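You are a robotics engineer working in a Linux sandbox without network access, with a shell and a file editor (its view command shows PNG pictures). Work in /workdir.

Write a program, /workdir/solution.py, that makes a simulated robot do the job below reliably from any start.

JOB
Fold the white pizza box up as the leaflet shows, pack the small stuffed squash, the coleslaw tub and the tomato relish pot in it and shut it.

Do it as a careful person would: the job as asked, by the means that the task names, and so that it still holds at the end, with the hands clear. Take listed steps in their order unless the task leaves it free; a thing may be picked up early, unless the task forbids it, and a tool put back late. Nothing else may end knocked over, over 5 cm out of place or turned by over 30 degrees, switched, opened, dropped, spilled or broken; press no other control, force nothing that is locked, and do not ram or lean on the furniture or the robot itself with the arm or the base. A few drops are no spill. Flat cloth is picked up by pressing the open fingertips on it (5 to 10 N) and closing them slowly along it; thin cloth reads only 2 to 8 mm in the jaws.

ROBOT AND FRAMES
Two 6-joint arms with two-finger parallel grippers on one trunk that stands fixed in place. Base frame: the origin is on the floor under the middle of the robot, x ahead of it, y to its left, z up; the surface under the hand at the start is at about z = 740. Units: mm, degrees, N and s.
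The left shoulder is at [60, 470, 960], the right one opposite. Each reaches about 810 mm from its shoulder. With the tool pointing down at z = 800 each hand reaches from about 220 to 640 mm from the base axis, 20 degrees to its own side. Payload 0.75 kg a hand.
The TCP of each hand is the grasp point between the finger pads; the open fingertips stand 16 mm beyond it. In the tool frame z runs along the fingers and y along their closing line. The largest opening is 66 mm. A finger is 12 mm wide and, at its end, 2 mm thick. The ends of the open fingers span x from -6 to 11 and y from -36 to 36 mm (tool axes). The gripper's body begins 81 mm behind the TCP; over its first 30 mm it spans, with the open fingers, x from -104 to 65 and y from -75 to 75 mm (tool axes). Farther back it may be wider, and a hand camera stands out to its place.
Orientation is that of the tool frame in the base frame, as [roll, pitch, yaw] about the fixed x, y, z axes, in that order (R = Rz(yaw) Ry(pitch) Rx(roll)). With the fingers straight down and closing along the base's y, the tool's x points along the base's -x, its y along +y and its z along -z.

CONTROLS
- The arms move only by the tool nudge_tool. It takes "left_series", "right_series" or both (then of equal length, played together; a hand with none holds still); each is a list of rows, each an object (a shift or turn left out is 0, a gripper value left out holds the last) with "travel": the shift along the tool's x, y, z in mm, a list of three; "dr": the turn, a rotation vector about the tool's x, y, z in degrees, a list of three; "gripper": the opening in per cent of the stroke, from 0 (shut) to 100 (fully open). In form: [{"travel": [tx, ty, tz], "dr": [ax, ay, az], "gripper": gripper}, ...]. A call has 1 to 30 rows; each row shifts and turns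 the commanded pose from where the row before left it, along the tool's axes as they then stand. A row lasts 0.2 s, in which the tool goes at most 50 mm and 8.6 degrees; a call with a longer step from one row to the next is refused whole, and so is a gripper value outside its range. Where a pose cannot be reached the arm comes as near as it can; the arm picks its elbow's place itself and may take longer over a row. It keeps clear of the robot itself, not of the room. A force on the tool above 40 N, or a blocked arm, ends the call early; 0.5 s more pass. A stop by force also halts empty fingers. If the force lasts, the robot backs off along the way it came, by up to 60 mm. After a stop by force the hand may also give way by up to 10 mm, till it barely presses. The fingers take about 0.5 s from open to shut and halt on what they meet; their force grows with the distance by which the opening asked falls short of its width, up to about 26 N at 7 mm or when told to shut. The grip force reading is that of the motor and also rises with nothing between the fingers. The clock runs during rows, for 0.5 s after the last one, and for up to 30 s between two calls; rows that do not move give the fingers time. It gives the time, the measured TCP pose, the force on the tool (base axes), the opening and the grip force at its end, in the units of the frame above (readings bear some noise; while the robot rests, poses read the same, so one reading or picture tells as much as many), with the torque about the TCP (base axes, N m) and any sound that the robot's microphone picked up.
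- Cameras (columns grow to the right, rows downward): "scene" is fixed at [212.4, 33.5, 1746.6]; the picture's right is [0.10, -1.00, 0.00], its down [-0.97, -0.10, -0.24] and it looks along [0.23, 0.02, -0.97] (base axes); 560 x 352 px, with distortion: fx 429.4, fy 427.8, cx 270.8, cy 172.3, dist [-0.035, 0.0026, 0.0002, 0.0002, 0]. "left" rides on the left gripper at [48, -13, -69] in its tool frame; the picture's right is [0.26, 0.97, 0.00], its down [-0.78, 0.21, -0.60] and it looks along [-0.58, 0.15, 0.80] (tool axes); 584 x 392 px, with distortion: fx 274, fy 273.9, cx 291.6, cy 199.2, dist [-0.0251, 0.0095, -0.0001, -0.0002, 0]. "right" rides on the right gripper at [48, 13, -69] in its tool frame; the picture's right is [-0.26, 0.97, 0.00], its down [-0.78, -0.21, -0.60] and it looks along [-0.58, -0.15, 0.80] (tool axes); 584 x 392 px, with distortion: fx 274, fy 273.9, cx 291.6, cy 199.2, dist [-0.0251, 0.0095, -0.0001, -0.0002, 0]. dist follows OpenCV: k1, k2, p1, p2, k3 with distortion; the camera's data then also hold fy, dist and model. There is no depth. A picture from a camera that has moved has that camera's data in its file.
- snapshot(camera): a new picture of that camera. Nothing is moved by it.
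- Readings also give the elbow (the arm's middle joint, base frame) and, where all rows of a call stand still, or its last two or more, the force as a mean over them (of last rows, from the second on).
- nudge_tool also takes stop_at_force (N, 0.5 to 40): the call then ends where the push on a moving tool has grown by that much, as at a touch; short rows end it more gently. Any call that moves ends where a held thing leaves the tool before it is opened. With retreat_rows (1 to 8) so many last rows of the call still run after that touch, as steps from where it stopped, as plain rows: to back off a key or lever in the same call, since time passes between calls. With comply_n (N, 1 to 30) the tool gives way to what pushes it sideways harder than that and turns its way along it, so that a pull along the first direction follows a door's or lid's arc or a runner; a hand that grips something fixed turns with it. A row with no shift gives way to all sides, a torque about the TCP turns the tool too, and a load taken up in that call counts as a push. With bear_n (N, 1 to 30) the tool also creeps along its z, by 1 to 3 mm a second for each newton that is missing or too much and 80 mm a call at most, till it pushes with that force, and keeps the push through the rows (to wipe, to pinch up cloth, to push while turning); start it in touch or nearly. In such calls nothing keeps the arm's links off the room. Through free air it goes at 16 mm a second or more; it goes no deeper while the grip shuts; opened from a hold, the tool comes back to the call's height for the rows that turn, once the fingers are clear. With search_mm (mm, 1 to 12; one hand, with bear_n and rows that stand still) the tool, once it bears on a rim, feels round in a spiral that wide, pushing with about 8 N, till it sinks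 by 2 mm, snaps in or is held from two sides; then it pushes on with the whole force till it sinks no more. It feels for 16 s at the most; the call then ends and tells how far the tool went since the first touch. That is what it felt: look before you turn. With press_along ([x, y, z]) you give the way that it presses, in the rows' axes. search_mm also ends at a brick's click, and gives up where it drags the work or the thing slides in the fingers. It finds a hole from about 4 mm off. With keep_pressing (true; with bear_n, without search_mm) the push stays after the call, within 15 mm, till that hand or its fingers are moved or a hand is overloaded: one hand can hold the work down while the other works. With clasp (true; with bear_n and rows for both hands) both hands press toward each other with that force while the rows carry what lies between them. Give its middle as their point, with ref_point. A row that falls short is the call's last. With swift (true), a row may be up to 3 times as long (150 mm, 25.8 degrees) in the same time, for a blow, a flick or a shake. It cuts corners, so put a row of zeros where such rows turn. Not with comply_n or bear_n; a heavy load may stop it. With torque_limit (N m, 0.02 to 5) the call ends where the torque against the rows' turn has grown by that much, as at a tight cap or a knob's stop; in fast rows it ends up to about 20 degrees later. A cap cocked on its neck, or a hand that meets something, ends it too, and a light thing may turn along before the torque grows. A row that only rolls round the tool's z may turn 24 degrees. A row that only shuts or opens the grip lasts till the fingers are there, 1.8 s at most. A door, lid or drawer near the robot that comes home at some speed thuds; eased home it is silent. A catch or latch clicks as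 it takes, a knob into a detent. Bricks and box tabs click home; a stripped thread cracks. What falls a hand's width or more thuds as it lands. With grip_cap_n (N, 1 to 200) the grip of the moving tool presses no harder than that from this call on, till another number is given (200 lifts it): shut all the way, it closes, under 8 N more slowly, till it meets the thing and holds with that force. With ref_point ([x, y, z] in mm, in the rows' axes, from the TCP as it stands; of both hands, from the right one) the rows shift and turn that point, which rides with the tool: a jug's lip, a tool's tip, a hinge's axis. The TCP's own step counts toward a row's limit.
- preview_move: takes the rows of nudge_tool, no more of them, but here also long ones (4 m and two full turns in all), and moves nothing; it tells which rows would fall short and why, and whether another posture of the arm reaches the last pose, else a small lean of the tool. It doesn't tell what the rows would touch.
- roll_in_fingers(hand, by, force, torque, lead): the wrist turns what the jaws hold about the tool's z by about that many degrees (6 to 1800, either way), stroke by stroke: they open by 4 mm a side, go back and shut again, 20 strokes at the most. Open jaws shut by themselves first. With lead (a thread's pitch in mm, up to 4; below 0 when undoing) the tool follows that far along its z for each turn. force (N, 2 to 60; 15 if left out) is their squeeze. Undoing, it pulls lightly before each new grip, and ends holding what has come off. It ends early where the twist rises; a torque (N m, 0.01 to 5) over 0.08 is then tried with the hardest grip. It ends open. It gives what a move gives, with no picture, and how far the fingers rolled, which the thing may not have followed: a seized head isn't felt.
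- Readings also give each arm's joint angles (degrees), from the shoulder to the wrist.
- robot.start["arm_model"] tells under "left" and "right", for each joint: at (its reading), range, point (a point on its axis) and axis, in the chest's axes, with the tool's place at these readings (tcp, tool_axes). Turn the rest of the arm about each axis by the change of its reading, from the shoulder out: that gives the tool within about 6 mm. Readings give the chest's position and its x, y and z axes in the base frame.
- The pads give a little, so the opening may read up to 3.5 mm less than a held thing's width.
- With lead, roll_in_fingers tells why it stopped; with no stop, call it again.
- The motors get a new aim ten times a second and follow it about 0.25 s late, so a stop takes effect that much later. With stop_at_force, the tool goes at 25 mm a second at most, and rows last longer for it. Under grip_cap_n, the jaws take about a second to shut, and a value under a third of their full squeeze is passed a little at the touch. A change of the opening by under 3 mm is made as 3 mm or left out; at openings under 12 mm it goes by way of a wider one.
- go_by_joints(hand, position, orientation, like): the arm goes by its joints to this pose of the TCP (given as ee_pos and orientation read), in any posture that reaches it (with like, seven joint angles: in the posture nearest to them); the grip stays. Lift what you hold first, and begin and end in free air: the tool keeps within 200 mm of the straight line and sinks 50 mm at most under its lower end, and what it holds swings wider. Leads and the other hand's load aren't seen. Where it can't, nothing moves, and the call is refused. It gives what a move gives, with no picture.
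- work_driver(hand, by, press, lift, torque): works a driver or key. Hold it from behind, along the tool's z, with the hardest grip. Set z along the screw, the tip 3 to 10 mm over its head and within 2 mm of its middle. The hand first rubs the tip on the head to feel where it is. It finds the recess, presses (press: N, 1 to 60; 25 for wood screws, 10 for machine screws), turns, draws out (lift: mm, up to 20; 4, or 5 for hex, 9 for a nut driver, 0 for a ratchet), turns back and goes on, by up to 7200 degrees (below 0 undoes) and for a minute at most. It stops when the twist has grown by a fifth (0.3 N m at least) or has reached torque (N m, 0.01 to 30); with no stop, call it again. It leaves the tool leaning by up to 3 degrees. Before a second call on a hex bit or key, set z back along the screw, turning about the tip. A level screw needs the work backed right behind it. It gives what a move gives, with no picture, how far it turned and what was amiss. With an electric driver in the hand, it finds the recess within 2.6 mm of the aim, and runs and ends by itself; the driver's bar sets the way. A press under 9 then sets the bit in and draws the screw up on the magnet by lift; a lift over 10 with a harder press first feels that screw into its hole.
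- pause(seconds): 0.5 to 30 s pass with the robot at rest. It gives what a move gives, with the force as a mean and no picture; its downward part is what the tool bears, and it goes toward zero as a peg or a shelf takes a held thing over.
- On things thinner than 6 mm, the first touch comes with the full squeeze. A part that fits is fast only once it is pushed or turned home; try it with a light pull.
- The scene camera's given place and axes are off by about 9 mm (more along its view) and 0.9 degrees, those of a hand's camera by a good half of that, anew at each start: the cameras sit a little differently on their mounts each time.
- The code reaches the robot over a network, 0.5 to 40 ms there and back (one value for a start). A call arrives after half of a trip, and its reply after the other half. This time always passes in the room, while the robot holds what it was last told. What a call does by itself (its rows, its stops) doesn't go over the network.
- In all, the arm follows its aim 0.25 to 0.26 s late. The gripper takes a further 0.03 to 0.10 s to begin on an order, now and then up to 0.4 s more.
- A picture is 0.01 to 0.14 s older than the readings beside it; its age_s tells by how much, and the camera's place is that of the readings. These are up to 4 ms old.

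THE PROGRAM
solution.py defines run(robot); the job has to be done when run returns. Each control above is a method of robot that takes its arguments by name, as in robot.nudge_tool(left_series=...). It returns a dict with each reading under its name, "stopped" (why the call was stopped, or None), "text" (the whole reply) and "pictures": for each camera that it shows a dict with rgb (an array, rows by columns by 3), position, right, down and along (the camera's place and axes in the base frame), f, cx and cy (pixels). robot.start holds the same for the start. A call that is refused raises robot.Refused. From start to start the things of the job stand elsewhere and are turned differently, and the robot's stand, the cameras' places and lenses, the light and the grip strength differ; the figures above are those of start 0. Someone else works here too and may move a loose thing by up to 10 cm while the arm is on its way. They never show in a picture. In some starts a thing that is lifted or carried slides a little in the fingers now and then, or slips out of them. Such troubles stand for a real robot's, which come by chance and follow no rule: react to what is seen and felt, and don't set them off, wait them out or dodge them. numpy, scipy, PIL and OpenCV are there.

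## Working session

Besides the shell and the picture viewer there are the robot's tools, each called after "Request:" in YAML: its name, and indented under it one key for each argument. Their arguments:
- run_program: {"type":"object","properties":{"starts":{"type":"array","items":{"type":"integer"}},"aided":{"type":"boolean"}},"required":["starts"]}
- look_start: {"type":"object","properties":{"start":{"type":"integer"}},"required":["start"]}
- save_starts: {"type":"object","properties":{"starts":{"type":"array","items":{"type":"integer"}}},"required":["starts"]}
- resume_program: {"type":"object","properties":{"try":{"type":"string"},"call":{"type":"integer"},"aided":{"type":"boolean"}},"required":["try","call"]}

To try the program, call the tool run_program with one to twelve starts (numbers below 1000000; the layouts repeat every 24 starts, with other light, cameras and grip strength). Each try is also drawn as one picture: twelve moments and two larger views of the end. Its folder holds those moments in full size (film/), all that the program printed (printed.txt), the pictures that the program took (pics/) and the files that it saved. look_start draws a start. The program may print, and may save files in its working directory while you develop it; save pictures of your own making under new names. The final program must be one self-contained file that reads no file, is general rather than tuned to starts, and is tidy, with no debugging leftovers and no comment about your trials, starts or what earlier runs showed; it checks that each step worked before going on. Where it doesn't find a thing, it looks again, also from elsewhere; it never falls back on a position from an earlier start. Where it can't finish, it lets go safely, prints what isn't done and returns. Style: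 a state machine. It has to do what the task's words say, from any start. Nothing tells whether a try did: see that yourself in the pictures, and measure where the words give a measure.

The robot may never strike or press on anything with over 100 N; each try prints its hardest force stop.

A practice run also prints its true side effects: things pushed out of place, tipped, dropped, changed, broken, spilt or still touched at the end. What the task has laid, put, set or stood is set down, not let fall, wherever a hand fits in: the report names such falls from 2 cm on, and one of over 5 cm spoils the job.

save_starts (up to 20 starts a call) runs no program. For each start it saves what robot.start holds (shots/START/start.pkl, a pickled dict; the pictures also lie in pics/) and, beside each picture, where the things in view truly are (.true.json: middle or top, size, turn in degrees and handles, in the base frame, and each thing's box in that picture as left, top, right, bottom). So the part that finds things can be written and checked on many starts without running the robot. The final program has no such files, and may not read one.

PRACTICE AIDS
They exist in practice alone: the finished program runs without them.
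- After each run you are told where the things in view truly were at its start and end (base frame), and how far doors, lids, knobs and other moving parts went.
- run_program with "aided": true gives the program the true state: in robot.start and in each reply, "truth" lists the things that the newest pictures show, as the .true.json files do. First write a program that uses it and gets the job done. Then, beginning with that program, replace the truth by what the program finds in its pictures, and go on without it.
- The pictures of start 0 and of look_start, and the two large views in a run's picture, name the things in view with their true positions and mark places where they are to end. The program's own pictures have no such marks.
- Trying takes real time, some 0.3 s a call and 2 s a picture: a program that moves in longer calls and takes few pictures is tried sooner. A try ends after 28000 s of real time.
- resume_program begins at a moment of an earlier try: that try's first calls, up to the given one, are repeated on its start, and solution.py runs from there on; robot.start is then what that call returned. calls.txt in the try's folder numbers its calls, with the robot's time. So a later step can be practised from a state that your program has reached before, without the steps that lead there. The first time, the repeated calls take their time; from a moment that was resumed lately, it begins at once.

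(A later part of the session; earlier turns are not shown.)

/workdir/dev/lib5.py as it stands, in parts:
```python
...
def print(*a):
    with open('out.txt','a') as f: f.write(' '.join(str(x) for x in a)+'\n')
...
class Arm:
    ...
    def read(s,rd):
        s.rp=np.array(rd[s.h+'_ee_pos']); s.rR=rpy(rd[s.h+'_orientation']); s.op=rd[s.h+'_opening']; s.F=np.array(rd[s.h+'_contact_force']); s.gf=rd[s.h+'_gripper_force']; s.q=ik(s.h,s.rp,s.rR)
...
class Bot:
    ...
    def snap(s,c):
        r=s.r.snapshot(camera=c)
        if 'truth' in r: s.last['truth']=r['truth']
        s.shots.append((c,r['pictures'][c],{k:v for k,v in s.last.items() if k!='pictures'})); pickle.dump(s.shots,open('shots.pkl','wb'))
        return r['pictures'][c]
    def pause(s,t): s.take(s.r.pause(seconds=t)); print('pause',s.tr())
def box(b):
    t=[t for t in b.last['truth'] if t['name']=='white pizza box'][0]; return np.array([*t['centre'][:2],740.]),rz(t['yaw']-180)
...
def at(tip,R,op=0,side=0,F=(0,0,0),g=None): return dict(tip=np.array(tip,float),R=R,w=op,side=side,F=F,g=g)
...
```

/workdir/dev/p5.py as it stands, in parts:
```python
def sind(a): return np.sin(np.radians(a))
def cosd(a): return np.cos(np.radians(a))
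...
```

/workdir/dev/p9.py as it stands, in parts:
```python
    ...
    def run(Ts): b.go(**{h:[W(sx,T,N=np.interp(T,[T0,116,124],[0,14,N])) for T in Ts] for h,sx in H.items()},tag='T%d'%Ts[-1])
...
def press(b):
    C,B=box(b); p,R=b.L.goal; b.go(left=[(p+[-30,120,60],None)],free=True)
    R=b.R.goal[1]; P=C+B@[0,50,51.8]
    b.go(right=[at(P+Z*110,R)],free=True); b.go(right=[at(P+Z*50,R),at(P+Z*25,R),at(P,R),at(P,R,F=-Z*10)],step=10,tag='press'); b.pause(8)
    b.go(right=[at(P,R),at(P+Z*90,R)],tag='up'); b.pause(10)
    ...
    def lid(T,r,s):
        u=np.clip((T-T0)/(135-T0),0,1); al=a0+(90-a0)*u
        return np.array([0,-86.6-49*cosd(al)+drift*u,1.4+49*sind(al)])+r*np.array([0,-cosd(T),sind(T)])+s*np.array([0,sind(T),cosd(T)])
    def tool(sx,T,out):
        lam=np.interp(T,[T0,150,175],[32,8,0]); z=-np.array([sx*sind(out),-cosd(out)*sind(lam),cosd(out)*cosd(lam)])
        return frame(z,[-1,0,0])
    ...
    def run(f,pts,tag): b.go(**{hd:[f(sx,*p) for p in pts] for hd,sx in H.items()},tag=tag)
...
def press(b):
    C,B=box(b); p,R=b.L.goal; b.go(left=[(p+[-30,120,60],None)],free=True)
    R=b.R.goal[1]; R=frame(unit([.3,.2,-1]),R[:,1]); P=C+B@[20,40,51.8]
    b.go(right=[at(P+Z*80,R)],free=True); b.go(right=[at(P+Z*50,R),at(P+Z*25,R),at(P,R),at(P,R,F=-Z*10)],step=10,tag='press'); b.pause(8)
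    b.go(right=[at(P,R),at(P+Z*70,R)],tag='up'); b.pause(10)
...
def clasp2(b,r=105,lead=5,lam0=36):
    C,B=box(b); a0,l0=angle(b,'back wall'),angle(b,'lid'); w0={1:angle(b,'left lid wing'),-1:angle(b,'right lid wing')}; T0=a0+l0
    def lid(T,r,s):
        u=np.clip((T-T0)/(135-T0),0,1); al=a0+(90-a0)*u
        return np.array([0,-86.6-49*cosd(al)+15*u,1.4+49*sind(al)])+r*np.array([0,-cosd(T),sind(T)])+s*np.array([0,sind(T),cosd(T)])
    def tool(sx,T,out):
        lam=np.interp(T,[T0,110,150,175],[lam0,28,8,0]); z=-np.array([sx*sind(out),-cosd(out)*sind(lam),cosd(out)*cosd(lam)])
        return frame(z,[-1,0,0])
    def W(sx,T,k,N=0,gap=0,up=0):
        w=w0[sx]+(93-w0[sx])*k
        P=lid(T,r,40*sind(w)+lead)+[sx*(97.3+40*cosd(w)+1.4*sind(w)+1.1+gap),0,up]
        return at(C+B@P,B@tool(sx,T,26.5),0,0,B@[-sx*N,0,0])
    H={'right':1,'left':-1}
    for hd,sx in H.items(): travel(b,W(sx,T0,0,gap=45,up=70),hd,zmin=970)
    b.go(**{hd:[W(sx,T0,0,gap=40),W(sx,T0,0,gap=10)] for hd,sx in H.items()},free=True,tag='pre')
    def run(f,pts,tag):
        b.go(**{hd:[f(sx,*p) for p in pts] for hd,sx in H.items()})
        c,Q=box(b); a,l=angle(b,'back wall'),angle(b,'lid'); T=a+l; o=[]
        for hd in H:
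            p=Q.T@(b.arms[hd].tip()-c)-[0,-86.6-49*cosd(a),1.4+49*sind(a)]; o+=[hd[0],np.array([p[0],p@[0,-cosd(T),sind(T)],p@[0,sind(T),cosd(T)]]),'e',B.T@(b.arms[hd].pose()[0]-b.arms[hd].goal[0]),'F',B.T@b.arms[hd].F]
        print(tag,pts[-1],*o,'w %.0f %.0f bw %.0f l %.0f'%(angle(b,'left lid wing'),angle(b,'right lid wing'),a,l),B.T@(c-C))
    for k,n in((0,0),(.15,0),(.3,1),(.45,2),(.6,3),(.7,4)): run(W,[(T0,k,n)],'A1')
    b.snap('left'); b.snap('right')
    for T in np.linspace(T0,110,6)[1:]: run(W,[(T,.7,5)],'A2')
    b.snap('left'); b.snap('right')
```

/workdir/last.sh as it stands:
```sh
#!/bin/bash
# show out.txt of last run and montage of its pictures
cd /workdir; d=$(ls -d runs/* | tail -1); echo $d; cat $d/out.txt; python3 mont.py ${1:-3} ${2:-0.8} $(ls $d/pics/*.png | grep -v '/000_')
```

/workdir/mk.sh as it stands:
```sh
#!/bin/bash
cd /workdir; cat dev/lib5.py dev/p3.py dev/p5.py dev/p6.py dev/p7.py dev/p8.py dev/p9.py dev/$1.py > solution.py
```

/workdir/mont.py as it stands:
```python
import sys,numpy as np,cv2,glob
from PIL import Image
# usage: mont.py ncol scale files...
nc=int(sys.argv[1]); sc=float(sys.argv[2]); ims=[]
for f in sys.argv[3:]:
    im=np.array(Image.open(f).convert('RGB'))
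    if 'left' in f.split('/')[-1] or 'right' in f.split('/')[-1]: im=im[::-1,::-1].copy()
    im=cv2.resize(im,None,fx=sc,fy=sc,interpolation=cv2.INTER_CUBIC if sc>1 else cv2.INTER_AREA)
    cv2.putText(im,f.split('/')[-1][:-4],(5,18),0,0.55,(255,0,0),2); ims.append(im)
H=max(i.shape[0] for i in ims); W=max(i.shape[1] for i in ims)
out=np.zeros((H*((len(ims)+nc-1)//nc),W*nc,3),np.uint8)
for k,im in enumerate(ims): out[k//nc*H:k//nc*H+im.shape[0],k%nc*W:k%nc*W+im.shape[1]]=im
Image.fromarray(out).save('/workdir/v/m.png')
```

Request:
resume_program:
  try: "runs/079_start12"
  call: 372
  aided: true

```text
start 12: the program crashed; ended at 717 s after 1 calls; force stops 0; side effects: none; picture: runs/080_start12/film.png
truly, at the start (base frame, mm): white pizza box middle [422.0, -164.0, 741.0], turned -180.0 degrees; small stuffed squash middle [593.0, 152.0, 768.0], turned -86.0 degrees; white pizza box inside top [422.0, -165.0, 743.0], turned -180.0 degrees; coleslaw tub middle [473.0, 145.0, 769.0], turned -86.0 degrees; tomato relish pot middle [396.0, 140.0, 765.0], turned -86.0 degrees; cherry cheese board middle [518.0, 147.0, 745.0], turned -86.0 degrees; white pizza box right side middle [296.0, -164.0, 741.0], turned to -0.0 degrees (shut 90.0, open 0.0); white pizza box back wall middle [422.0, -275.0, 741.0], turned to -0.0 degrees (shut 90.0, open 0.0); white pizza box front wall middle [422.0, -53.0, 741.0], turned to -0.0 degrees (shut 90.0, open 0.0); white pizza box right back ear middle [296.0, -275.0, 741.0], turned to 0.0 degrees (shut 90.0, open 0.0); white pizza box right front ear middle [296.0, -52.0, 741.0], turned to -0.0 degrees (shut 90.0, open 0.0); white pizza box wall top middle [421.0, -25.0, 741.0], turned to -0.0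 degrees (shut 90.0, open 0.0); white pizza box left side middle [548.0, -163.0, 741.0], turned to 0.0 degrees (shut 90.0, open 0.0); white pizza box inner wall middle [421.0, 3.0, 741.0], turned to -0.0 degrees (shut 90.0, open 0.0); white pizza box left back ear middle [548.0, -274.0, 741.0], turned to 0.0 degrees (shut 90.0, open 0.0); white pizza box left front ear middle [548.0, -51.0, 741.0], turned to -0.0 degrees (shut 90.0, open 0.0)
truly, at the end (base frame, mm): white pizza box middle [465.0, -69.0, 741.0], turned 101.0 degrees; small stuffed squash middle [451.0, -19.0, 761.0], turned 100.0 degrees; white pizza box inside top [463.0, -70.0, 743.0], turned 101.0 degrees; coleslaw tub middle [509.0, -110.0, 762.0], turned 179.0 degrees; tomato relish pot middle [455.0, -92.0, 758.0], turned 146.0 degrees; white pizza box right lid wing middle [316.0, 16.0, 862.0], turned to 34.9 degrees (shut 90.0, open 0.0); white pizza box left lid wing middle [360.0, -203.0, 862.0], turned to 40.5 degrees (shut 90.0, open 0.0); white pizza box lid flap middle [329.0, -96.0, 935.0], turned to 103.6 degrees (shut 90.0, open 0.0); white pizza box left side middle [484.0, -169.0, 766.0], turned to 88.7 degrees (shut 90.0, open 0.0); white pizza box left front ear middle [561.0, -125.0, 767.0], turned to 89.6 degrees (shut 90.0, open 0.0); white pizza box wall top middle [547.0, -53.0, 791.0], turned to 82.4 degrees (shut 90.0, open 0.0); white pizza box lid middle [328.0, -96.0, 856.0], turned to 30.2 degrees (shut 90.0, open 0.0); white pizza box left back ear middle [401.0, -158.0, 767.0], turned to 97.7 degrees (shut 90.0, open 0.0); white pizza box inner wall middle [543.0, -54.0, 767.0], turned to 96.7 degrees (shut 90.0, open 0.0); white pizza box front wall middle [550.0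, -53.0, 766.0], turned to 89.4 degrees (shut 90.0, open 0.0); white pizza box right side middle [445.0, 31.0, 766.0], turned to 88.8 degrees (shut 90.0, open 0.0)
truly, parts that move: white pizza box right side turns from 90 (shut) to 0 (open) degrees: -0 at the start, -0 to 88.8 on the way, 88.8 at the end; white pizza box back wall turns from 90 (shut) to 0 (open) degrees: -0 at the start, -0 to 47.3 on the way, 46.2 at the end; white pizza box front wall turns from 90 (shut) to 0 (open) degrees: -0 at the start, -0 to 89.4 on the way, 89.4 at the end; white pizza box right back ear turns from 90 (shut) to 0 (open) degrees: 0 at the start, 0 to 101.1 on the way, 101 at the end; white pizza box right front ear turns from 90 (shut) to 0 (open) degrees: -0 at the start, -0 to -0 on the way, -0 at the end; white pizza box wall top turns from 90 (shut) to 0 (open) degrees: -0 at the start, -0 to 82.4 on the way, 82.4 at the end; white pizza box left side turns from 90 (shut) to 0 (open) degrees: 0 at the start, 0 to 91.6 on the way, 88.7 at the end; white pizza box inner wall turns from 90 (shut) to 0 (open) degrees: -0 at the start, -0 to 96.7 on the way, 96.7 at the end
Traceback (most recent call last):
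  File "solution.py", line 130, in run
    try: main(Bot(robot))
         ~~~~^^^^^^^^^^^^
  File "solution.py", line 542, in main
    b.snap('scene'); clasp2(b)
                     ~~~~~~^^^
  File "solution.py", line 517, in clasp2
    C,B=box(b); a0,l0=angle(b,'back wall'),angle(b,'lid'); w0={1:angle(b,'left lid wing'),-1:angle(b,'right lid wing')}; T0=a0+l0
                      ~~~~~^^^^^^^^^^^^^^^
  File "solution.py", line 132, in angle
    def angle(b,n): return [t['now'] for t in b.last['truth'] if t['name']=='white pizza box '+n][0]
                           ~~~~~~~~~~~~~~~~~~~~~~~~~~~~~~~~~~~~~~~~~~~~~~~~~~~~~~~~~~~~~~~~~~~~~~^^^
IndexError: list index out of range
```

```bash
cd /workdir; ./last.sh 3 0.7
```

```text
runs/080_start12
cat: runs/080_start12/out.txt: No such file or directory
```

```bash
cd /workdir; cat >> dev/p9.py <<'EOF'
def angle(b,n):
    T={t['name'][16:]:t for t in b.last['truth']}
    if n in T: return T[n]['now']
    if n=='back wall' and 'lid' in T:
        C,B=box(b); p=B.T@(np.array(T['lid']['centre'])-C); l=T['lid']['now']; a=np.arange(-5,100,.25)
        return a[np.argmin(np.hypot(-86.6-49*cosd(a)-81.5*cosd(a+l)-p[1],1.4+49*sind(a)+81.5*sind(a+l)-p[2]))]
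    return np.nan
EOF
./mk.sh e47
```

```text
(no output)
```

Request:
resume_program:
  try: "runs/079_start12"
  call: 372
  aided: true

```text
start 12: the program ran to its end; ended at 736 s after 19 calls; force stops 0; side effects: supper box right dust is still touched; supper box left dust is still touched; picture: runs/081_start12/film.png
truly, at the start (base frame, mm): white pizza box middle [422.0, -164.0, 741.0], turned -180.0 degrees; small stuffed squash middle [593.0, 152.0, 768.0], turned -86.0 degrees; white pizza box inside top [422.0, -165.0, 743.0], turned -180.0 degrees; coleslaw tub middle [473.0, 145.0, 769.0], turned -86.0 degrees; tomato relish pot middle [396.0, 140.0, 765.0], turned -86.0 degrees; cherry cheese board middle [518.0, 147.0, 745.0], turned -86.0 degrees; white pizza box right side middle [296.0, -164.0, 741.0], turned to -0.0 degrees (shut 90.0, open 0.0); white pizza box back wall middle [422.0, -275.0, 741.0], turned to -0.0 degrees (shut 90.0, open 0.0); white pizza box front wall middle [422.0, -53.0, 741.0], turned to -0.0 degrees (shut 90.0, open 0.0); white pizza box right back ear middle [296.0, -275.0, 741.0], turned to 0.0 degrees (shut 90.0, open 0.0); white pizza box right front ear middle [296.0, -52.0, 741.0], turned to -0.0 degrees (shut 90.0, open 0.0); white pizza box wall top middle [421.0, -25.0, 741.0], turned to -0.0 degrees (shut 90.0, open 0.0); white pizza box left side middle [548.0, -163.0, 741.0], turned to 0.0 degrees (shut 90.0, open 0.0); white pizza box inner wall middle [421.0, 3.0, 741.0], turned to -0.0 degrees (shut 90.0, open 0.0); white pizza box left back ear middle [548.0, -274.0, 741.0], turned to 0.0 degrees (shut 90.0, open 0.0); white pizza box left front ear middle [548.0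, -51.0, 741.0], turned to -0.0 degrees (shut 90.0, open 0.0)
truly, at the end (base frame, mm): white pizza box middle [465.0, -70.0, 741.0], turned 101.0 degrees; small stuffed squash middle [451.0, -19.0, 761.0], turned 100.0 degrees; coleslaw tub middle [509.0, -110.0, 762.0], turned 179.0 degrees; white pizza box left lid wing middle [420.0, -179.0, 860.0], turned to 86.2 degrees (shut 90.0, open 0.0); white pizza box right lid wing middle [381.0, 15.0, 860.0], turned to 82.5 degrees (shut 90.0, open 0.0); white pizza box lid flap middle [424.0, -78.0, 930.0], turned to 103.6 degrees (shut 90.0, open 0.0); white pizza box left side middle [485.0, -170.0, 766.0], turned to 88.8 degrees (shut 90.0, open 0.0); white pizza box lid middle [382.0, -86.0, 863.0], turned to 45.0 degrees (shut 90.0, open 0.0); white pizza box right side middle [445.0, 30.0, 766.0], turned to 88.8 degrees (shut 90.0, open 0.0); white pizza box left front ear middle [561.0, -125.0, 767.0], turned to 89.6 degrees (shut 90.0, open 0.0); white pizza box right front ear middle [532.0, 18.0, 767.0], turned to 89.6 degrees (shut 90.0, open 0.0); white pizza box wall top middle [547.0, -53.0, 791.0], turned to 82.4 degrees (shut 90.0, open 0.0); white pizza box inner wall middle [543.0, -54.0, 767.0], turned to 96.7 degrees (shut 90.0, open 0.0); white pizza box front wall middle [550.0, -53.0, 766.0], turned to 89.4 degrees (shut 90.0, open 0.0); cherry cheese board middle [518.0, 147.0, 745.0], turned -86.0 degrees; pizza box leaflet middle [759.0, -271.0, 873.0], turned -90.0 degrees
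truly, parts that move: white pizza box right side turns from 90 (shut) to 0 (open) degrees: -0 at the start, -0 to 88.8 on the way, 88.8 at the end; white pizza box back wall turns from 90 (shut) to 0 (open) degrees: -0 at the start, -0 to 62.8 on the way, 62.8 at the end; white pizza box front wall turns from 90 (shut) to 0 (open) degrees: -0 at the start, -0 to 89.4 on the way, 89.4 at the end; white pizza box right back ear turns from 90 (shut) to 0 (open) degrees: 0 at the start, 0 to 101 on the way, 101 at the end; white pizza box right front ear turns from 90 (shut) to 0 (open) degrees: -0 at the start, -0 to 89.6 on the way, 89.6 at the end; white pizza box wall top turns from 90 (shut) to 0 (open) degrees: -0 at the start, -0 to 82.4 on the way, 82.4 at the end; white pizza box left side turns from 90 (shut) to 0 (open) degrees: 0 at the start, 0 to 88.8 on the way, 88.8 at the end; white pizza box inner wall turns from 90 (shut) to 0 (open) degrees: -0 at the start, -0 to 96.7 on the way, 96.7 at the end
```

```bash
cd /workdir; ./last.sh 3 0.7
```

```text
runs/081_start12
pre l e [1.1 3.7 -1.3] tips [323.3 51.7 884.1] F [-0.7 2.7 -0.4] op 0.0 0.1 llw=40 rlw=35 lf=104 l=30 lbe=98 rbe=101 ls=89 rs=89 bw=46 wt=82 box 465,-69,741 -79 0
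pre r e [-0.2 1.9 -0.1] tips [378.4 -226.1 886.0] F [-2.9 -1.8 0.2] op 0.0 15.8 box 465,-69,741 -79 0
A1 (np.float64(76.45), 0, 0) r [129.3 105.0 33.8] e [-0.4 0.6 0.3] F [1.9 -2.7 1.0] l [-134.3 104.1 32.2] e [-2.2 2.3 -0.2] F [-4.4 -0.7 0.0] w 40 39 bw 46 l 30 [0.0 0.0 0.0]
A1 (np.float64(76.45), 0.15, 0) r [126.2 105.1 35.7] e [0.2 0.7 -0.3] F [1.1 -2.2 0.7] l [-130.9 104.2 36.2] e [-2.5 3.6 -0.5] F [-4.1 -1.6 1.7] w 40 46 bw 45 l 31 [0.0 0.0 0.0]
A1 (np.float64(76.45), 0.3, 1) r [120.8 104.8 41.1] e [-1.0 -0.1 -0.5] F [2.5 -3.4 1.1] l [-125.2 104.1 40.6] e [-1.2 1.2 -0.8] F [-6.0 -0.9 0.9] w 51 56 bw 44 l 31 [0.0 0.0 0.0]
A1 (np.float64(76.45), 0.45, 2) r [114.4 105.2 45.7] e [-1.7 0.4 0.3] F [3.6 -3.3 1.1] l [-120.4 104.2 43.6] e [-0.4 -0.3 -0.8] F [-4.9 -1.0 0.7] w 61 65 bw 44 l 31 [1.0 -0.2 0.0]
A1 (np.float64(76.45), 0.6, 3) r [109.1 104.7 48.3] e [-2.1 0.7 0.1] F [3.1 -3.3 0.3] l [-113.8 104.1 46.7] e [0.8 -0.1 -0.8] F [-5.8 -1.6 -0.3] w 69 75 bw 44 l 31 [1.0 -0.2 0.0]
A1 (np.float64(76.45), 0.7, 4) r [105.3 104.6 49.5] e [-2.4 0.4 0.3] F [4.2 -3.0 1.0] l [-109.2 104.2 47.6] e [1.5 -1.0 -0.5] F [-6.4 -0.5 -0.5] w 75 81 bw 44 l 31 [1.0 -0.2 0.0]
A2 (np.float64(83.16), 0.7, 5) r [99.4 104.8 51.9] e [-8.1 -2.7 0.0] F [3.5 -2.8 1.7] l [-106.9 105.3 49.8] e [3.8 -4.6 0.2] F [-7.7 -2.9 0.8] w 84 84 bw 47 l 34 [1.0 -0.2 0.0]
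A2 (np.float64(89.87), 0.7, 5) r [100.2 105.5 53.4] e [-7.3 -2.5 0.2] F [3.6 -3.0 2.0] l [-107.3 106.7 52.2] e [3.3 -3.4 1.4] F [-6.0 -1.3 0.1] w 82 83 bw 51 l 36 [1.0 -0.2 0.0]
A2 (np.float64(96.58), 0.7, 5) r [99.6 106.2 54.5] e [-8.0 -3.6 -0.1] F [3.5 -3.4 1.8] l [-107.5 108.4 54.1] e [3.2 -3.7 2.1] F [-5.3 -1.1 0.4] w 84 82 bw 55 l 39 [1.0 -0.2 0.0]
A2 (np.float64(103.28999999999999), 0.7, 5) r [98.1 107.2 56.5] e [-9.5 -3.0 -0.7] F [3.1 -4.0 1.9] l [-106.9 110.4 56.6] e [3.8 -2.2 2.4] F [-6.6 -1.8 -0.5] w 85 83 bw 59 l 42 [1.0 -0.2 0.0]
A2 (np.float64(110.0), 0.7, 5) r [97.6 108.3 58.1] e [-9.9 -4.4 -0.9] F [3.3 -4.4 1.1] l [-106.9 112.4 57.8] e [3.7 -3.2 2.9] F [-6.0 -2.1 0.5] w 86 82 bw 63 l 45 [1.0 -0.2 0.0]
```

```bash
cd /workdir; python3 - <<'EOF'
s=open('dev/p9.py').read()
a=s.index("    for k,n in((0,0),(.15,0)"); e=s.index("def angle(b,n)")
s=s[:a]+'''    run(W,[(T0,k,n) for k,n in((0,0),(.15,0),(.3,1),(.45,2),(.6,3),(.7,4))],'A1')
    run(W,[(T,.7,5) for T in np.linspace(T0,110,6)[1:]],'A2')
    for p in((114,.8,6),(118,.9,7),(122,1,8),(127,1,8),(132,1,8),(137,1,8),(142,1,8),(147,1,8)): run(W,[p],'B')
    b.snap('left'); b.snap('right')
    z=tool(1,147,26.5)[:,2]; h=(40+lead+1.4)/(z@[0,sind(147),cosd(147)]); rq=r-h*(z@[0,-cosd(147),sind(147)]); print('h',h,rq)
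    def Q(sx,T,out,N,gap=0,up=0):
        R=tool(sx,T,out); P=lid(T,rq,-1.4)+[sx*(98.7+gap),0,up]
        return at(C+B@(P+R[:,2]*h-R[:,1]*sx*(2.08+.434*h)),B@R,0,0,B@[-sx*N,0,0])
    for p in((147,21,8),(148,15,8),(149,9,8),(154,9,8),(159,9,8),(164,9,8),(169,9,8),(173,9,8)): run(Q,[p],'C')
    b.snap('left'); b.snap('right')
    run(Q,[(173,9,4),(173,9,0),(173,9,0,15,0),(173,12,0,25,70)],'off'); b.pause(3)
'''+s[e:]
s=s.replace("print(tag,pts[-1],*o","print(tag,np.array(pts[-1],float),*o")
open('dev/p9.py','w').write(s)
EOF
cat > dev/e47.py <<'EOF'
def main(b):
    b.snap('scene'); clasp2(b); press(b); b.snap('scene')
EOF
./mk.sh e47
```

```text
(no output)
```

Request:
resume_program:
  try: "runs/079_start12"
  call: 372
  aided: true

```text
start 12: the program ran to its end; ended at 775 s after 35 calls; force stops 0; side effects: none; picture: runs/082_start12/film.png
truly, at the start (base frame, mm): white pizza box middle [422.0, -164.0, 741.0], turned -180.0 degrees; small stuffed squash middle [593.0, 152.0, 768.0], turned -86.0 degrees; white pizza box inside top [422.0, -165.0, 743.0], turned -180.0 degrees; coleslaw tub middle [473.0, 145.0, 769.0], turned -86.0 degrees; tomato relish pot middle [396.0, 140.0, 765.0], turned -86.0 degrees; cherry cheese board middle [518.0, 147.0, 745.0], turned -86.0 degrees; white pizza box right side middle [296.0, -164.0, 741.0], turned to -0.0 degrees (shut 90.0, open 0.0); white pizza box back wall middle [422.0, -275.0, 741.0], turned to -0.0 degrees (shut 90.0, open 0.0); white pizza box front wall middle [422.0, -53.0, 741.0], turned to -0.0 degrees (shut 90.0, open 0.0); white pizza box right back ear middle [296.0, -275.0, 741.0], turned to 0.0 degrees (shut 90.0, open 0.0); white pizza box right front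 ear middle [296.0, -52.0, 741.0], turned to -0.0 degrees (shut 90.0, open 0.0); white pizza box wall top middle [421.0, -25.0, 741.0], turned to -0.0 degrees (shut 90.0, open 0.0); white pizza box left side middle [548.0, -163.0, 741.0], turned to 0.0 degrees (shut 90.0, open 0.0); white pizza box inner wall middle [421.0, 3.0, 741.0], turned to -0.0 degrees (shut 90.0, open 0.0); white pizza box left back ear middle [548.0, -274.0, 741.0], turned to 0.0 degrees (shut 90.0, open 0.0); white pizza box left front ear middle [548.0, -51.0, 741.0], turned to -0.0 degrees (shut 90.0, open 0.0)
truly, at the end (base frame, mm): white pizza box middle [456.0, -65.0, 741.0], turned 102.0 degrees; white pizza box inside top [454.0, -65.0, 743.0], turned 102.0 degrees; white pizza box wall top middle [538.0, -47.0, 791.0], turned to 82.6 degrees (shut 90.0, open 0.0); white pizza box lid middle [450.0, -66.0, 787.0], turned to 94.4 degrees (shut 90.0, open 0.0); white pizza box inner wall middle [534.0, -48.0, 767.0], turned to 96.5 degrees (shut 90.0, open 0.0); white pizza box lid flap middle [524.0, -50.0, 763.0], turned to 102.9 degrees (shut 90.0, open 0.0); white pizza box front wall middle [541.0, -47.0, 766.0], turned to 89.5 degrees (shut 90.0, open 0.0); white pizza box left lid wing middle [473.0, -161.0, 767.0], turned to 87.9 degrees (shut 90.0, open 0.0); white pizza box left side middle [477.0, -164.0, 766.0], turned to 90.5 degrees (shut 90.0, open 0.0); cherry cheese board middle [518.0, 147.0, 745.0], turned -86.0 degrees; white pizza box back wall middle [371.0, -83.0, 766.0], turned to 88.3 degrees (shut 90.0, open 0.0); white pizza box right lid wing middle [432.0, 30.0, 767.0], turned to 87.9 degrees (shut 90.0, open 0.0); white pizza box right side middle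 [435.0, 34.0, 766.0], turned to 89.8 degrees (shut 90.0, open 0.0); pizza box leaflet middle [759.0, -271.0, 873.0], turned -90.0 degrees
truly, parts that move: white pizza box right side turns from 90 (shut) to 0 (open) degrees: -0 at the start, -0 to 91.1 on the way, 89.8 at the end; white pizza box back wall turns from 90 (shut) to 0 (open) degrees: -0 at the start, -0 to 88.6 on the way, 88.3 at the end; white pizza box front wall turns from 90 (shut) to 0 (open) degrees: -0 at the start, -0 to 89.5 on the way, 89.5 at the end; white pizza box right back ear turns from 90 (shut) to 0 (open) degrees: 0 at the start, 0 to 107 on the way, 90.8 at the end; white pizza box right front ear turns from 90 (shut) to 0 (open) degrees: -0 at the start, -0 to -0 on the way, -0 at the end; white pizza box wall top turns from 90 (shut) to 0 (open) degrees: -0 at the start, -0 to 82.6 on the way, 82.6 at the end; white pizza box left side turns from 90 (shut) to 0 (open) degrees: 0 at the start, 0 to 91.7 on the way, 90.5 at the end; white pizza box inner wall turns from 90 (shut) to 0 (open) degrees: -0 at the start, -0 to 96.7 on the way, 96.5 at the end
```

```bash
cd /workdir; ./last.sh 3 0.7
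```

```text
runs/082_start12
pre l e [0.9 3.6 -0.9] tips [323.0 51.5 884.5] F [-0.6 2.9 -0.2] op 0.0 0.1 llw=40 rlw=35 lf=104 l=30 lbe=98 rbe=101 ls=89 rs=89 bw=46 wt=82 box 465,-69,741 -79 0
pre r e [0.0 2.2 0.4] tips [378.7 -225.8 886.5] F [-2.9 -2.0 0.1] op 0.0 15.8 box 465,-69,741 -79 0
A1 [76.5 0.7 4.0] r [105.4 103.3 50.1] e [-2.2 0.6 -0.5] F [4.8 -2.5 1.5] l [-110.8 104.3 47.0] e [-0.1 -2.4 -0.3] F [-5.8 -1.4 -0.6] w 75 78 bw 44 l 30 [1.0 -0.2 0.0]
A2 [110.0 0.7 5.0] r [97.4 109.0 59.1] e [-10.2 -3.2 -1.0] F [3.0 -4.3 1.3] l [-106.5 111.7 58.4] e [4.1 -2.8 1.6] F [-6.4 -2.1 2.2] w 86 83 bw 62 l 46 [1.0 -0.2 0.0]
B [114.0 0.8 6.0] r [92.8 109.6 59.8] e [-11.3 -4.1 -0.9] F [4.6 -5.1 1.6] l [-102.4 112.6 59.2] e [4.3 -3.7 2.1] F [-7.7 -1.2 1.3] w 93 89 bw 65 l 47 [1.0 -0.2 0.0]
B [118.0 0.9 7.0] r [93.8 111.3 60.7] e [-7.6 -2.5 -1.4] F [8.0 -3.0 0.0] l [-98.8 115.3 61.7] e [2.9 -3.3 1.7] F [-11.9 -3.4 1.9] w 93 92 bw 67 l 49 [0.0 0.0 0.0]
B [122.0 1.0 8.0] r [92.1 113.3 63.8] e [-3.5 -0.9 -2.0] F [10.4 -4.1 0.5] l [-98.7 117.0 62.7] e [1.2 -0.1 1.7] F [-15.1 -3.4 2.3] w 98 96 bw 70 l 50 [2.2 0.6 0.0]
B [127.0 1.0 8.0] r [92.5 115.2 64.5] e [-3.2 -1.6 -1.9] F [9.3 -4.2 1.2] l [-98.7 119.2 63.9] e [1.2 0.1 1.7] F [-13.4 -2.4 1.8] w 97 96 bw 73 l 52 [2.2 0.6 0.0]
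B [132.0 1.0 8.0] r [92.9 117.7 65.3] e [-2.8 -1.4 -2.6] F [9.7 -4.3 1.4] l [-98.4 122.0 63.8] e [1.5 0.2 1.6] F [-13.8 -3.9 1.6] w 97 95 bw 76 l 55 [2.2 0.6 0.0]
B [137.0 1.0 8.0] r [93.0 119.2 66.9] e [-2.7 -1.0 -2.1] F [9.7 -4.6 2.0] l [-98.6 123.9 65.4] e [1.2 1.1 2.2] F [-11.3 -2.5 0.3] w 97 95 bw 78 l 57 [2.2 0.6 0.0]
B [142.0 1.0 8.0] r [93.3 119.5 68.0] e [-2.5 0.0 0.7] F [10.4 -6.8 3.7] l [-98.0 124.5 65.8] e [1.8 2.2 5.6] F [-12.5 -3.9 2.7] w 97 98 bw 79 l 58 [2.2 0.6 0.0]
B [147.0 1.0 8.0] r [91.7 116.1 73.5] e [-3.0 0.4 0.5] F [7.2 -4.5 3.9] l [-97.8 122.1 69.0] e [2.9 1.9 7.7] F [-12.2 -1.8 3.5] w 98 98 bw 80 l 59 [3.1 0.4 0.0]
h 56.53651194900703 125.17529419818733
C [147.0 21.0 8.0] r [96.4 112.5 79.2] e [-4.7 0.9 2.5] F [8.1 -3.2 3.5] l [-101.1 118.2 78.4] e [4.1 1.4 6.6] F [-10.3 -1.2 3.8] w 99 97 bw 81 l 59 [2.9 -0.6 0.0]
C [148.0 15.0 8.0] r [103.4 112.9 79.8] e [-4.4 1.8 2.0] F [9.3 -4.4 3.7] l [-107.4 117.6 78.1] e [4.3 0.8 6.2] F [-11.4 -2.9 3.3] w 98 97 bw 82 l 59 [2.9 -0.6 0.0]
C [149.0 9.0 8.0] r [111.3 114.2 79.0] e [-2.8 3.0 1.6] F [7.8 -2.7 2.3] l [-114.7 118.1 77.3] e [3.4 1.2 5.2] F [-12.6 -3.5 4.1] w 96 89 bw 82 l 59 [2.9 -0.6 0.0]
C [154.0 9.0 8.0] r [110.1 116.1 81.7] e [-3.3 1.8 2.9] F [8.5 -3.4 2.7] l [-115.4 118.5 76.8] e [3.6 1.0 8.2] F [-14.2 -3.5 5.4] w 101 90 bw 84 l 62 [2.9 -0.6 0.0]
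C [159.0 9.0 8.0] r [110.6 118.2 84.3] e [-3.1 1.9 4.0] F [9.1 -5.5 4.0] l [-114.9 119.7 79.3] e [3.9 0.6 8.9] F [-13.8 -3.1 6.2] w 102 89 bw 85 l 64 [2.8 -1.6 0.0]
C [164.0 9.0 8.0] r [111.7 123.6 85.4] e [-2.6 0.5 -0.8] F [9.9 -6.4 1.2] l [-115.3 124.9 80.5] e [3.0 -0.4 4.1] F [-12.6 -3.8 2.3] w 93 89 bw 85 l 70 [2.2 -4.5 0.0]
C [169.0 9.0 8.0] r [112.4 126.9 85.4] e [-2.2 -0.4 -0.6] F [9.9 -6.1 1.6] l [-115.4 129.0 81.0] e [2.7 0.1 4.2] F [-13.2 -3.9 2.4] w 92 89 bw 85 l 74 [2.0 -5.5 0.0]
C [173.0 9.0 8.0] r [113.0 128.9 85.6] e [-1.4 0.4 1.1] F [10.2 -7.8 4.9] l [-114.7 131.1 81.3] e [3.4 1.2 5.8] F [-14.6 -4.1 4.9] w 90 89 bw 86 l 76 [2.0 -5.5 0.0]
off [173.0 12.0 0.0 25.0 70.0] r [137.7 144.4 25.9] e [1.6 -1.3 -10.9] F [-0.4 1.5 -1.7] l [-140.2 145.4 22.8] e [-0.1 -1.1 -7.7] F [5.7 4.3 -1.5] w 89 88 bw 88 l 76 [2.0 -5.5 0.0]
pause llw=89 rlw=88 ls=91 iw=96 l=76 lbe=91 rbe=91 box 460,-72,741 -79 0
press r e [1.2 -2.7 -4.8] tips [504.3 -86.9 786.9] F [4.7 4.6 8.6] op 0.0 16.8 l=94 bw=89 box 456,-65,741 -78 0
pause box 456,-65,741 -78 0
up r e [2.7 -2.2 -2.0] tips [505.9 -86.4 859.7] F [0.5 1.2 -1.7] op 0.0 16.5 box 456,-65,741 -78 0
pause box 456,-65,741 -78 0
```

View /workdir/v/m.png

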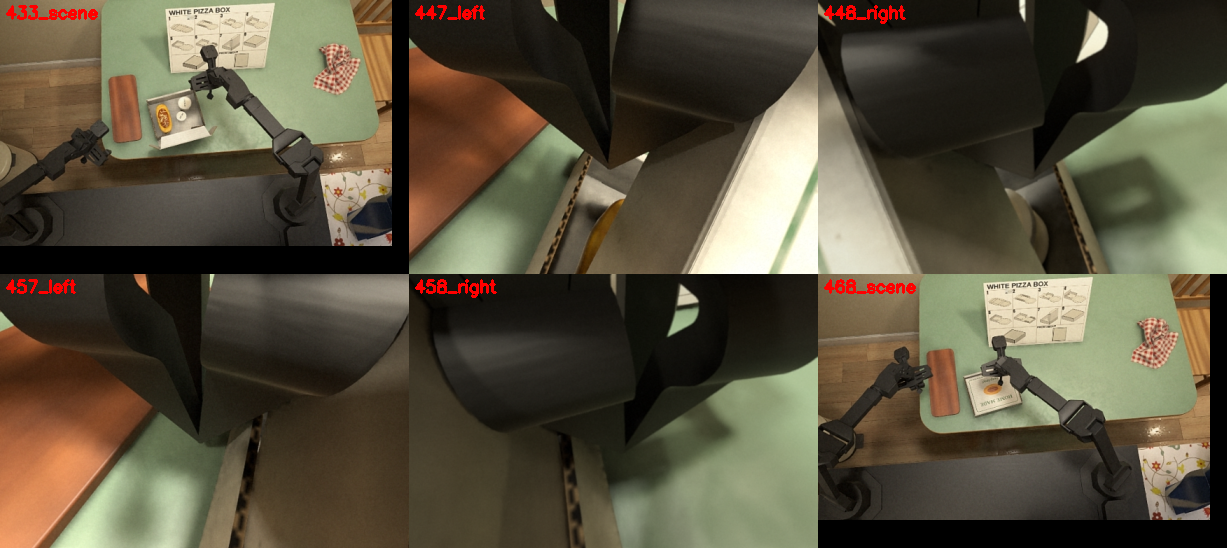

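```bash
cd /workdir
python3 mont.py 5 0.62 $(for i in $(seq 0 23); do ls shots/$i/pics/*scene.png | head -1; done); cat dev/fing2.py dev/flat.py
```

```text
from fing import *
def nominal(h):
    s=1 if h=='right' else -1
    C=np.array([[-.2588*s,.9659,0],[-.776,-.208*s,-.596],[-.576,-.154*s,.803]]); U,_,V=np.linalg.svd(C); return U@V,np.array([48,13.*s,-69])
def model(g,h=33):
    xa,xb,z0,a,ay,b,by,yb=g; P=[];D=[];N=[]
    for s in(1,-1):
        for t in np.linspace(3,35,9):
            P.append([xa-a*t,s*(h+ay*t),z0-t]);D.append([-a,s*ay,-1]);N.append([-1,0,0])
            P.append([xb+b*t,s*(h+yb+by*t),z0-t]);D.append([b,s*by,-1]);N.append([1,0,0])
        for t in np.linspace(.2,.7,5):
            P.append([xa+(xb-xa)*t,s*h,z0]);D.append([1,0,0]);N.append([0,0,1])
    return np.array(P),np.array(D),np.array(N,float)
def pr(pic,h,x,P):
    C,c=nominal(h); return pix(pic,(P-c-x[:3])@(Rot.from_rotvec(np.radians(x[3:])).as_matrix()@C).T)
def meas(pic,h,x,g,w,half=33):
    P,D,N=model(g,half); u=pr(pic,h,x,P); d=pr(pic,h,x,P+D*.1)-u; d/=np.linalg.norm(d,axis=1)[:,None]; n=np.c_[d[:,1],-d[:,0]]
    n*=np.sign(np.sum((pr(pic,h,x,P+N*.1)-u)*n,1))[:,None]
    s=np.arange(-w-2,w+2.01,.5); m=(u[:,None]+s[None,:,None]*n[:,None]).astype(np.float32)
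    r=cv2.remap(cv2.GaussianBlur(pic['rgb'][...,1].astype(np.float32),(0,0),.7),m[...,0],m[...,1],cv2.INTER_LINEAR)
    gr=(r[:,6:-2]-r[:,2:-6])*(r[:,:-8]<75); ss=s[4:-4]
    j=np.clip(gr.argmax(1),1,len(ss)-2); ar=np.arange(len(j)); a,b,c=gr[ar,j-1],gr[ar,j],gr[ar,j+1]
    off=ss[j]+.5*np.clip(.5*(a-c)/np.minimum(a-2*b+c,-1e-6),-1,1)
    return b>20,u+off[:,None]*n,n
g=np.array([1.7,11.5,16,.35,.06,.15,.3,1.])
items=[]
for i in range(24):
    s=pickle.load(open(f'../shots/{i}/start.pkl','rb')); items.append([s['pictures']['right'],'right',np.zeros(6)])
def resid(pic,h,x,g,M): return (np.sum((pr(pic,h,x,model(g)[0])-M[1])*M[2],1)*M[0])
for w,sc in[(45,10),(30,5),(10,2),(4,.5),(3,.3)]:
    Ms=[]
    for it in items:
        for k in range(2):
            M=meas(*it,g,w); it[2]=least_squares(lambda x:np.r_[resid(it[0],it[1],x,g,M),x[:3]*.1,x[3:]*2],it[2],loss='cauchy',f_scale=sc).x
        Ms.append(M)
    if w>10: continue
    def res(v):
        X=v[8:].reshape(-1,6)
        return np.concatenate([np.r_[resid(it[0],it[1],x,v[:8],M),x[:3]*.1,x[3:]*2] for it,x,M in zip(items,X,Ms)]+[X.mean(0)*[.5,.5,.5,8,8,8]])
    s=least_squares(res,np.r_[g,np.concatenate([it[2] for it in items])],loss="soft_l1",f_scale=1,max_nfev=60,x_scale="jac")
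    g=s.x[:8]
    for it,x in zip(items,s.x[8:].reshape(-1,6)): it[2]=x
    print(np.round(g,3).tolist(),np.median(np.abs(s.fun)))
for it,M in zip(items[:13],Ms): print(it[2],M[0].sum(),np.abs(resid(it[0],it[1],it[2],g,M)).mean().round(2))
X=np.array([it[2] for it in items]); print(X.mean(0),X.std(0))
pic=pickle.load(open('../runs/005_start12/log.pkl','rb'))[-1][2]; x=items[12][2]
M=meas(pic,'right',x,g,8,16.55); print(np.sum((pr(pic,'right',x,model(g,16.55)[0])-M[1])*M[2],1)*M[0])
import numpy as np,cv2,pickle,json
from scipy.spatial.transform import Rotation as Rot
from scipy.optimize import least_squares
def rpy(o): return Rot.from_euler('xyz',o,degrees=True).as_matrix()
def pix(pic,X):
    x=X[...,0]/X[...,2]; y=X[...,1]/X[...,2]; k1,k2,p1,p2,k3=pic['dist']; r2=x*x+y*y; s=1+k1*r2+k2*r2*r2
    return np.stack([pic['f']*(x*s+2*p1*x*y+p2*(r2+2*x*x))+pic['cx'],pic['fy']*(y*s+p1*(r2+2*y*y)+2*p2*x*y)+pic['cy']],-1)
# half outline, counter-clockwise seen from above (card on the left)
H=[(0,-339),(81,-339),(91,-298.7),(97.3,-298.7),(97.3,-292),(137.5,-276),(137.5,-185),(128,-168),(117,-154),(107,-145),(97.3,-140.5),(97.3,-135.6),(101.5,-135.6),(101.5,-84),(104.5,-84),(104.5,-138.4),(139.5,-138.4),(149,-118),(149,-83.3),(150.6,-83.3),(150.6,83.3),(149,83.3),(149,121.5),(138,141.7),(103.5,141.7),(103.5,84),(101.5,84),(101.5,135.6),(98,135.6),(96,188.5),(73,188.5),(73,190.8),(39,190.8),(39,188.5),(0,188.5)]
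H=np.array(H,float)
SL=np.array([(38,77.5),(38,81.5),(74,81.5),(74,77.5),(38,77.5)],float)
def segs():
    out=[]
    for P in (H,SL):
        for a,b in zip(P[:-1],P[1:]): out.append((a,b))
    return out
def samples(step=5):
    P=[];N=[];I=[];T=[]
    for k,(a,b) in enumerate(segs()):
        L=np.linalg.norm(b-a)
        if L<9: continue
        n=max(1,int((L-4)/step)); d=(b-a)/L; nn=np.array([d[1],-d[0]])
        for t in np.linspace(3,L-3,n):
            for s in(1,-1):
                p=a+d*t; P.append([s*p[0],p[1],2.8]); N.append([s*nn[0],nn[1],0]); I.append(k); T.append(t/L)
    return np.array(P),np.array(N),np.array(I),np.array(T)
P0,N0,I0,T0=samples()
NARROW=np.isin(I0,[12,14,24,26])|(I0>=len(H)-1)
def measure(pic,R,t,w,sel):
    rgb=pic['rgb'].astype(np.float32)
    X=P0@R.T+t; ok=(X[:,2]>30)&(np.abs(X[:,0]/X[:,2])<1.2)&(np.abs(X[:,1]/X[:,2])<.85)&sel
    u=pix(pic,X); tan=np.cross([0,0,1],N0); d=pix(pic,(P0+tan)@R.T+t)-u; d/=np.linalg.norm(d,axis=1)[:,None]; n=np.c_[d[:,1],-d[:,0]]
    n*=np.sign(np.sum((pix(pic,(P0+N0)@R.T+t)-u)*n,1))[:,None]
    s=np.arange(-w-2,w+2.01,.5); acc=0
    for k in(-1,0,1):
        m=(u[:,None]+s[None,:,None]*n[:,None]+k*d[:,None]).astype(np.float32)
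        acc=acc+cv2.remap(rgb,m[...,0],m[...,1],cv2.INTER_LINEAR)/3
    r=acc[...,0]; g=(r[:,:-4]-r[:,4:])[:,2:-2] if False else r[:,2:-6]-r[:,6:-2]
    ss=s[4:-4]; dark=cv2.erode(acc.max(2),np.ones((1,11),np.uint8))[:,4:-4]<65
    g=np.where(dark&~NARROW[:,None],0,g); g=np.where(r[:,:-8]<80,0,g)
    j=np.clip(g.argmax(1),1,len(ss)-2); ar=np.arange(len(j)); a,b,c=g[ar,j-1],g[ar,j],g[ar,j+1]
    off=ss[j]+.5*np.clip(.5*(a-c)/np.minimum(a-2*b+c,-1e-6),-1,1)
    ok&=(b>12)&(b>=a)&(b>=c)&(a>0)&(c>0)
    return ok,u+off[:,None]*n,n
def fit(pic,R,t):
    for w,sc in[(25,6),(25,3),(12,2),(6,1),(3,.5),(2,.4)]:
        ok,m,n=measure(pic,R,t,w,~NARROW if w>3 else np.ones(len(P0),bool))
        def res(x):
            Q=Rot.from_rotvec(x[:3]).as_matrix()
            return np.r_[np.sum((pix(pic,(P0[ok]@R.T+t)@Q.T+x[3:])-m[ok])*n[ok],1),x[:3]*3,x[3:]*.01]
        s=least_squares(res,np.zeros(6),loss='cauchy',f_scale=sc,x_scale=[.01]*3+[1]*3,max_nfev=15)
        Q=Rot.from_rotvec(s.x[:3]).as_matrix(); R=Q@R; t=Q@t+s.x[3:]
    return R,t,ok,m,n,s.fun[:-6]
def prior(pic,c,yaw):
    C=np.array([pic['right'],pic['down'],pic['along']]); U,_,V=np.linalg.svd(C); C=U@V
    return C@rpy([0,0,yaw]),C@(np.array([c[0],c[1],740])-pic['position']),C
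if __name__=='__main__':
    np.set_printoptions(precision=1,suppress=True,linewidth=200)
    items=[(l[2],(422,-164),0.2,l[1],l[0]) for l in pickle.load(open('runs/005_start12/log.pkl','rb'))[:15]]
    for i in range(24):
        s=pickle.load(open(f'shots/{i}/start.pkl','rb')); b=json.load(open(f'shots/{i}/pics/000_scene.true.json'))['things'][0]
        items.append((s['pictures']['right'],b['centre'],b['yaw']-180,s,'right'))
    out=[]
    for pic,c,yaw,rd,h in items:
        R0,t0,C=prior(pic,c,yaw); R,t,ok,m,n,r=fit(pic,R0,t0)
        B=rpy([0,0,yaw]); Ct=R@B.T; pos=np.array([c[0],c[1],740])-Ct.T@t
        dR=Ct.T@C; tcp=np.array(rd[h+'_ee_pos']); tt=pos+dR@(tcp-pic['position'])
        print(ok.sum(),'med %.2f'%np.median(np.abs(r)),'inl %.2f'%np.mean(np.abs(r)<1),'rot',Rot.from_matrix(dR).as_rotvec(degrees=True),'tcp',tt-tcp,np.array(rd[h+'_joint angles']))
        out.append((pic,R,t,ok,m,n,r))
    pickle.dump(out,open('dev/flatfit.pkl','wb'))
```

View /workdir/v/m.png

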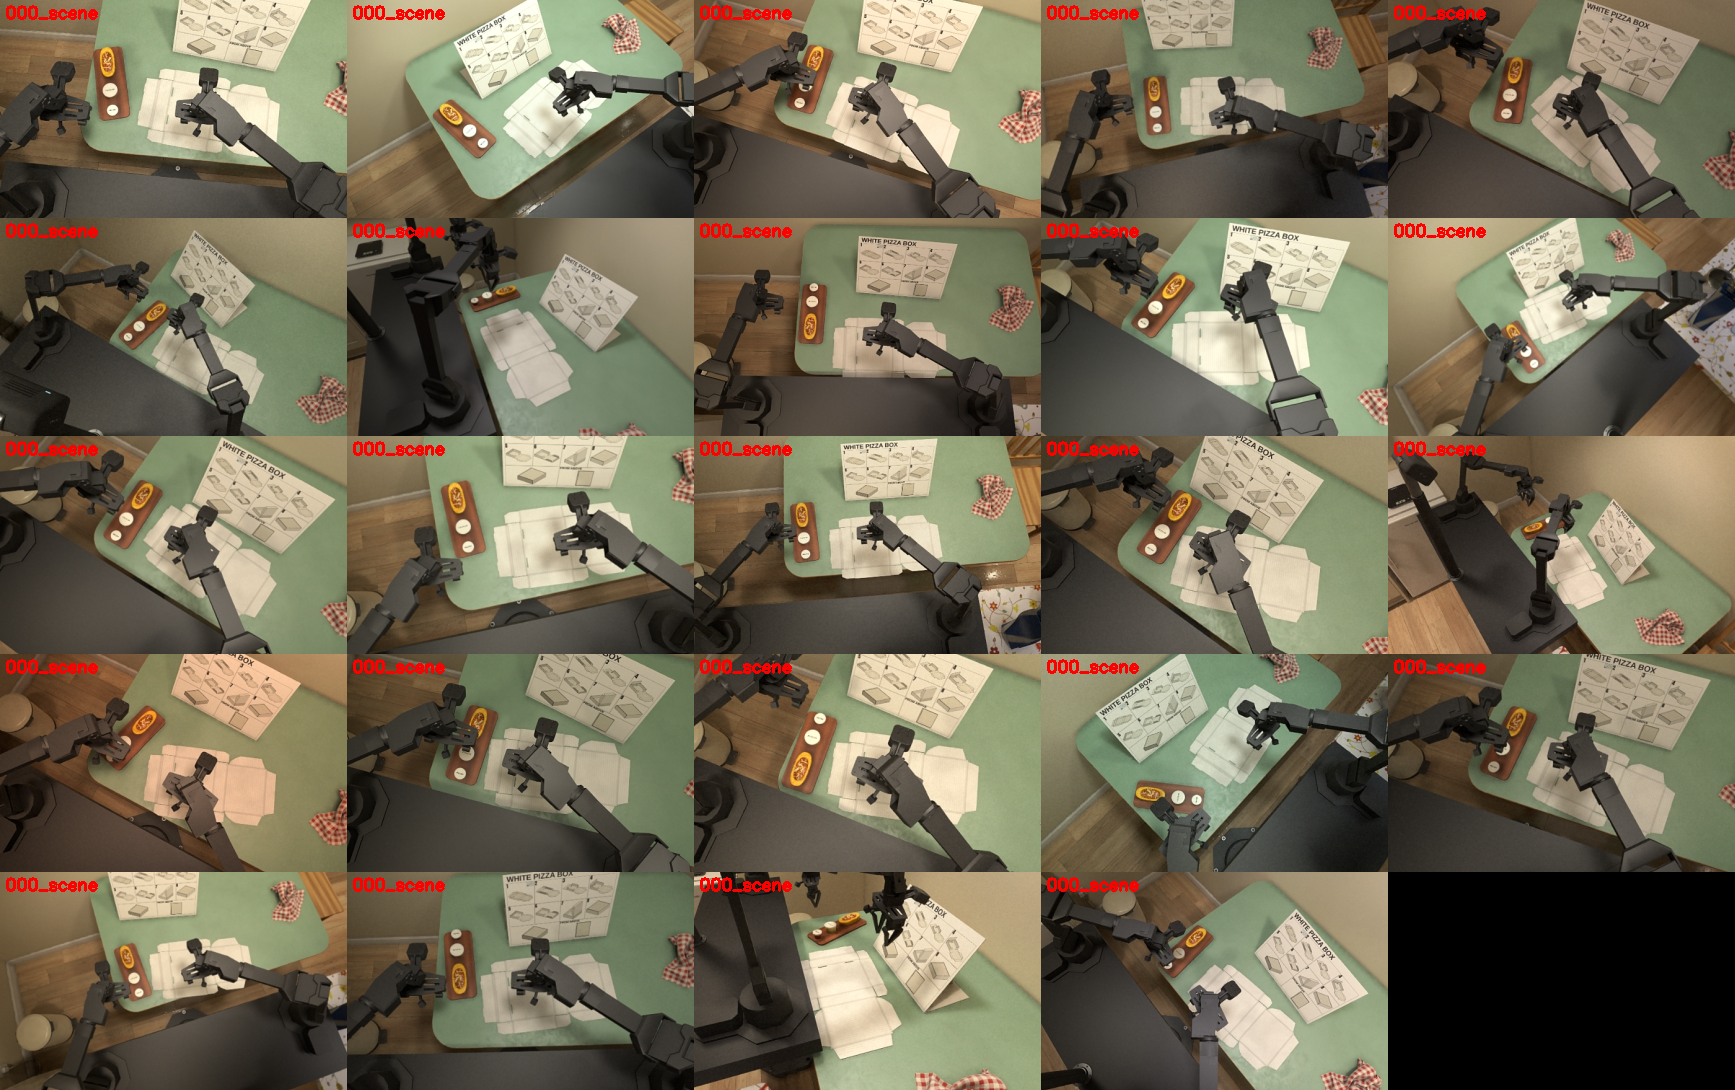

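```bash
cd /workdir; for r in 040 042 046 052 054 060 062 068 069; do echo $r $(ls runs/${r}_start12/pics/*right.png | xargs -n1 basename | tr '\n' ' '); done; python3 mont.py 3 1.0 $(ls runs/040_start12/pics/*right.png | tail -1) $(ls runs/042_start12/pics/*right.png | tail -2) $(ls runs/046_start12/pics/*right.png | tail -2) $(ls runs/054_start12/pics/*right.png | tail -1)
```

```text
040 000_right.png 058_right.png
042 123_right.png 124_right.png 143_right.png 159_right.png
046 146_right.png 147_right.png 175_right.png 182_right.png
052 176_right.png 193_right.png 197_right.png
054 204_right.png 209_right.png 212_right.png 214_right.png
060
062
068
069ls: cannot access 'runs/060_start12/pics/*right.png': No such file or directory
basename: missing operand
Try 'basename --help' for more information.
ls: cannot access 'runs/062_start12/pics/*right.png': No such file or directory
basename: missing operand
Try 'basename --help' for more information.
ls: cannot access 'runs/068_start12/pics/*right.png': No such file or directory
basename: missing operand
Try 'basename --help' for more information.
ls: cannot access 'runs/069_start12/pics/*right.png': No such file or directory
basename: missing operand
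Try 'basename --help' for more information.
```

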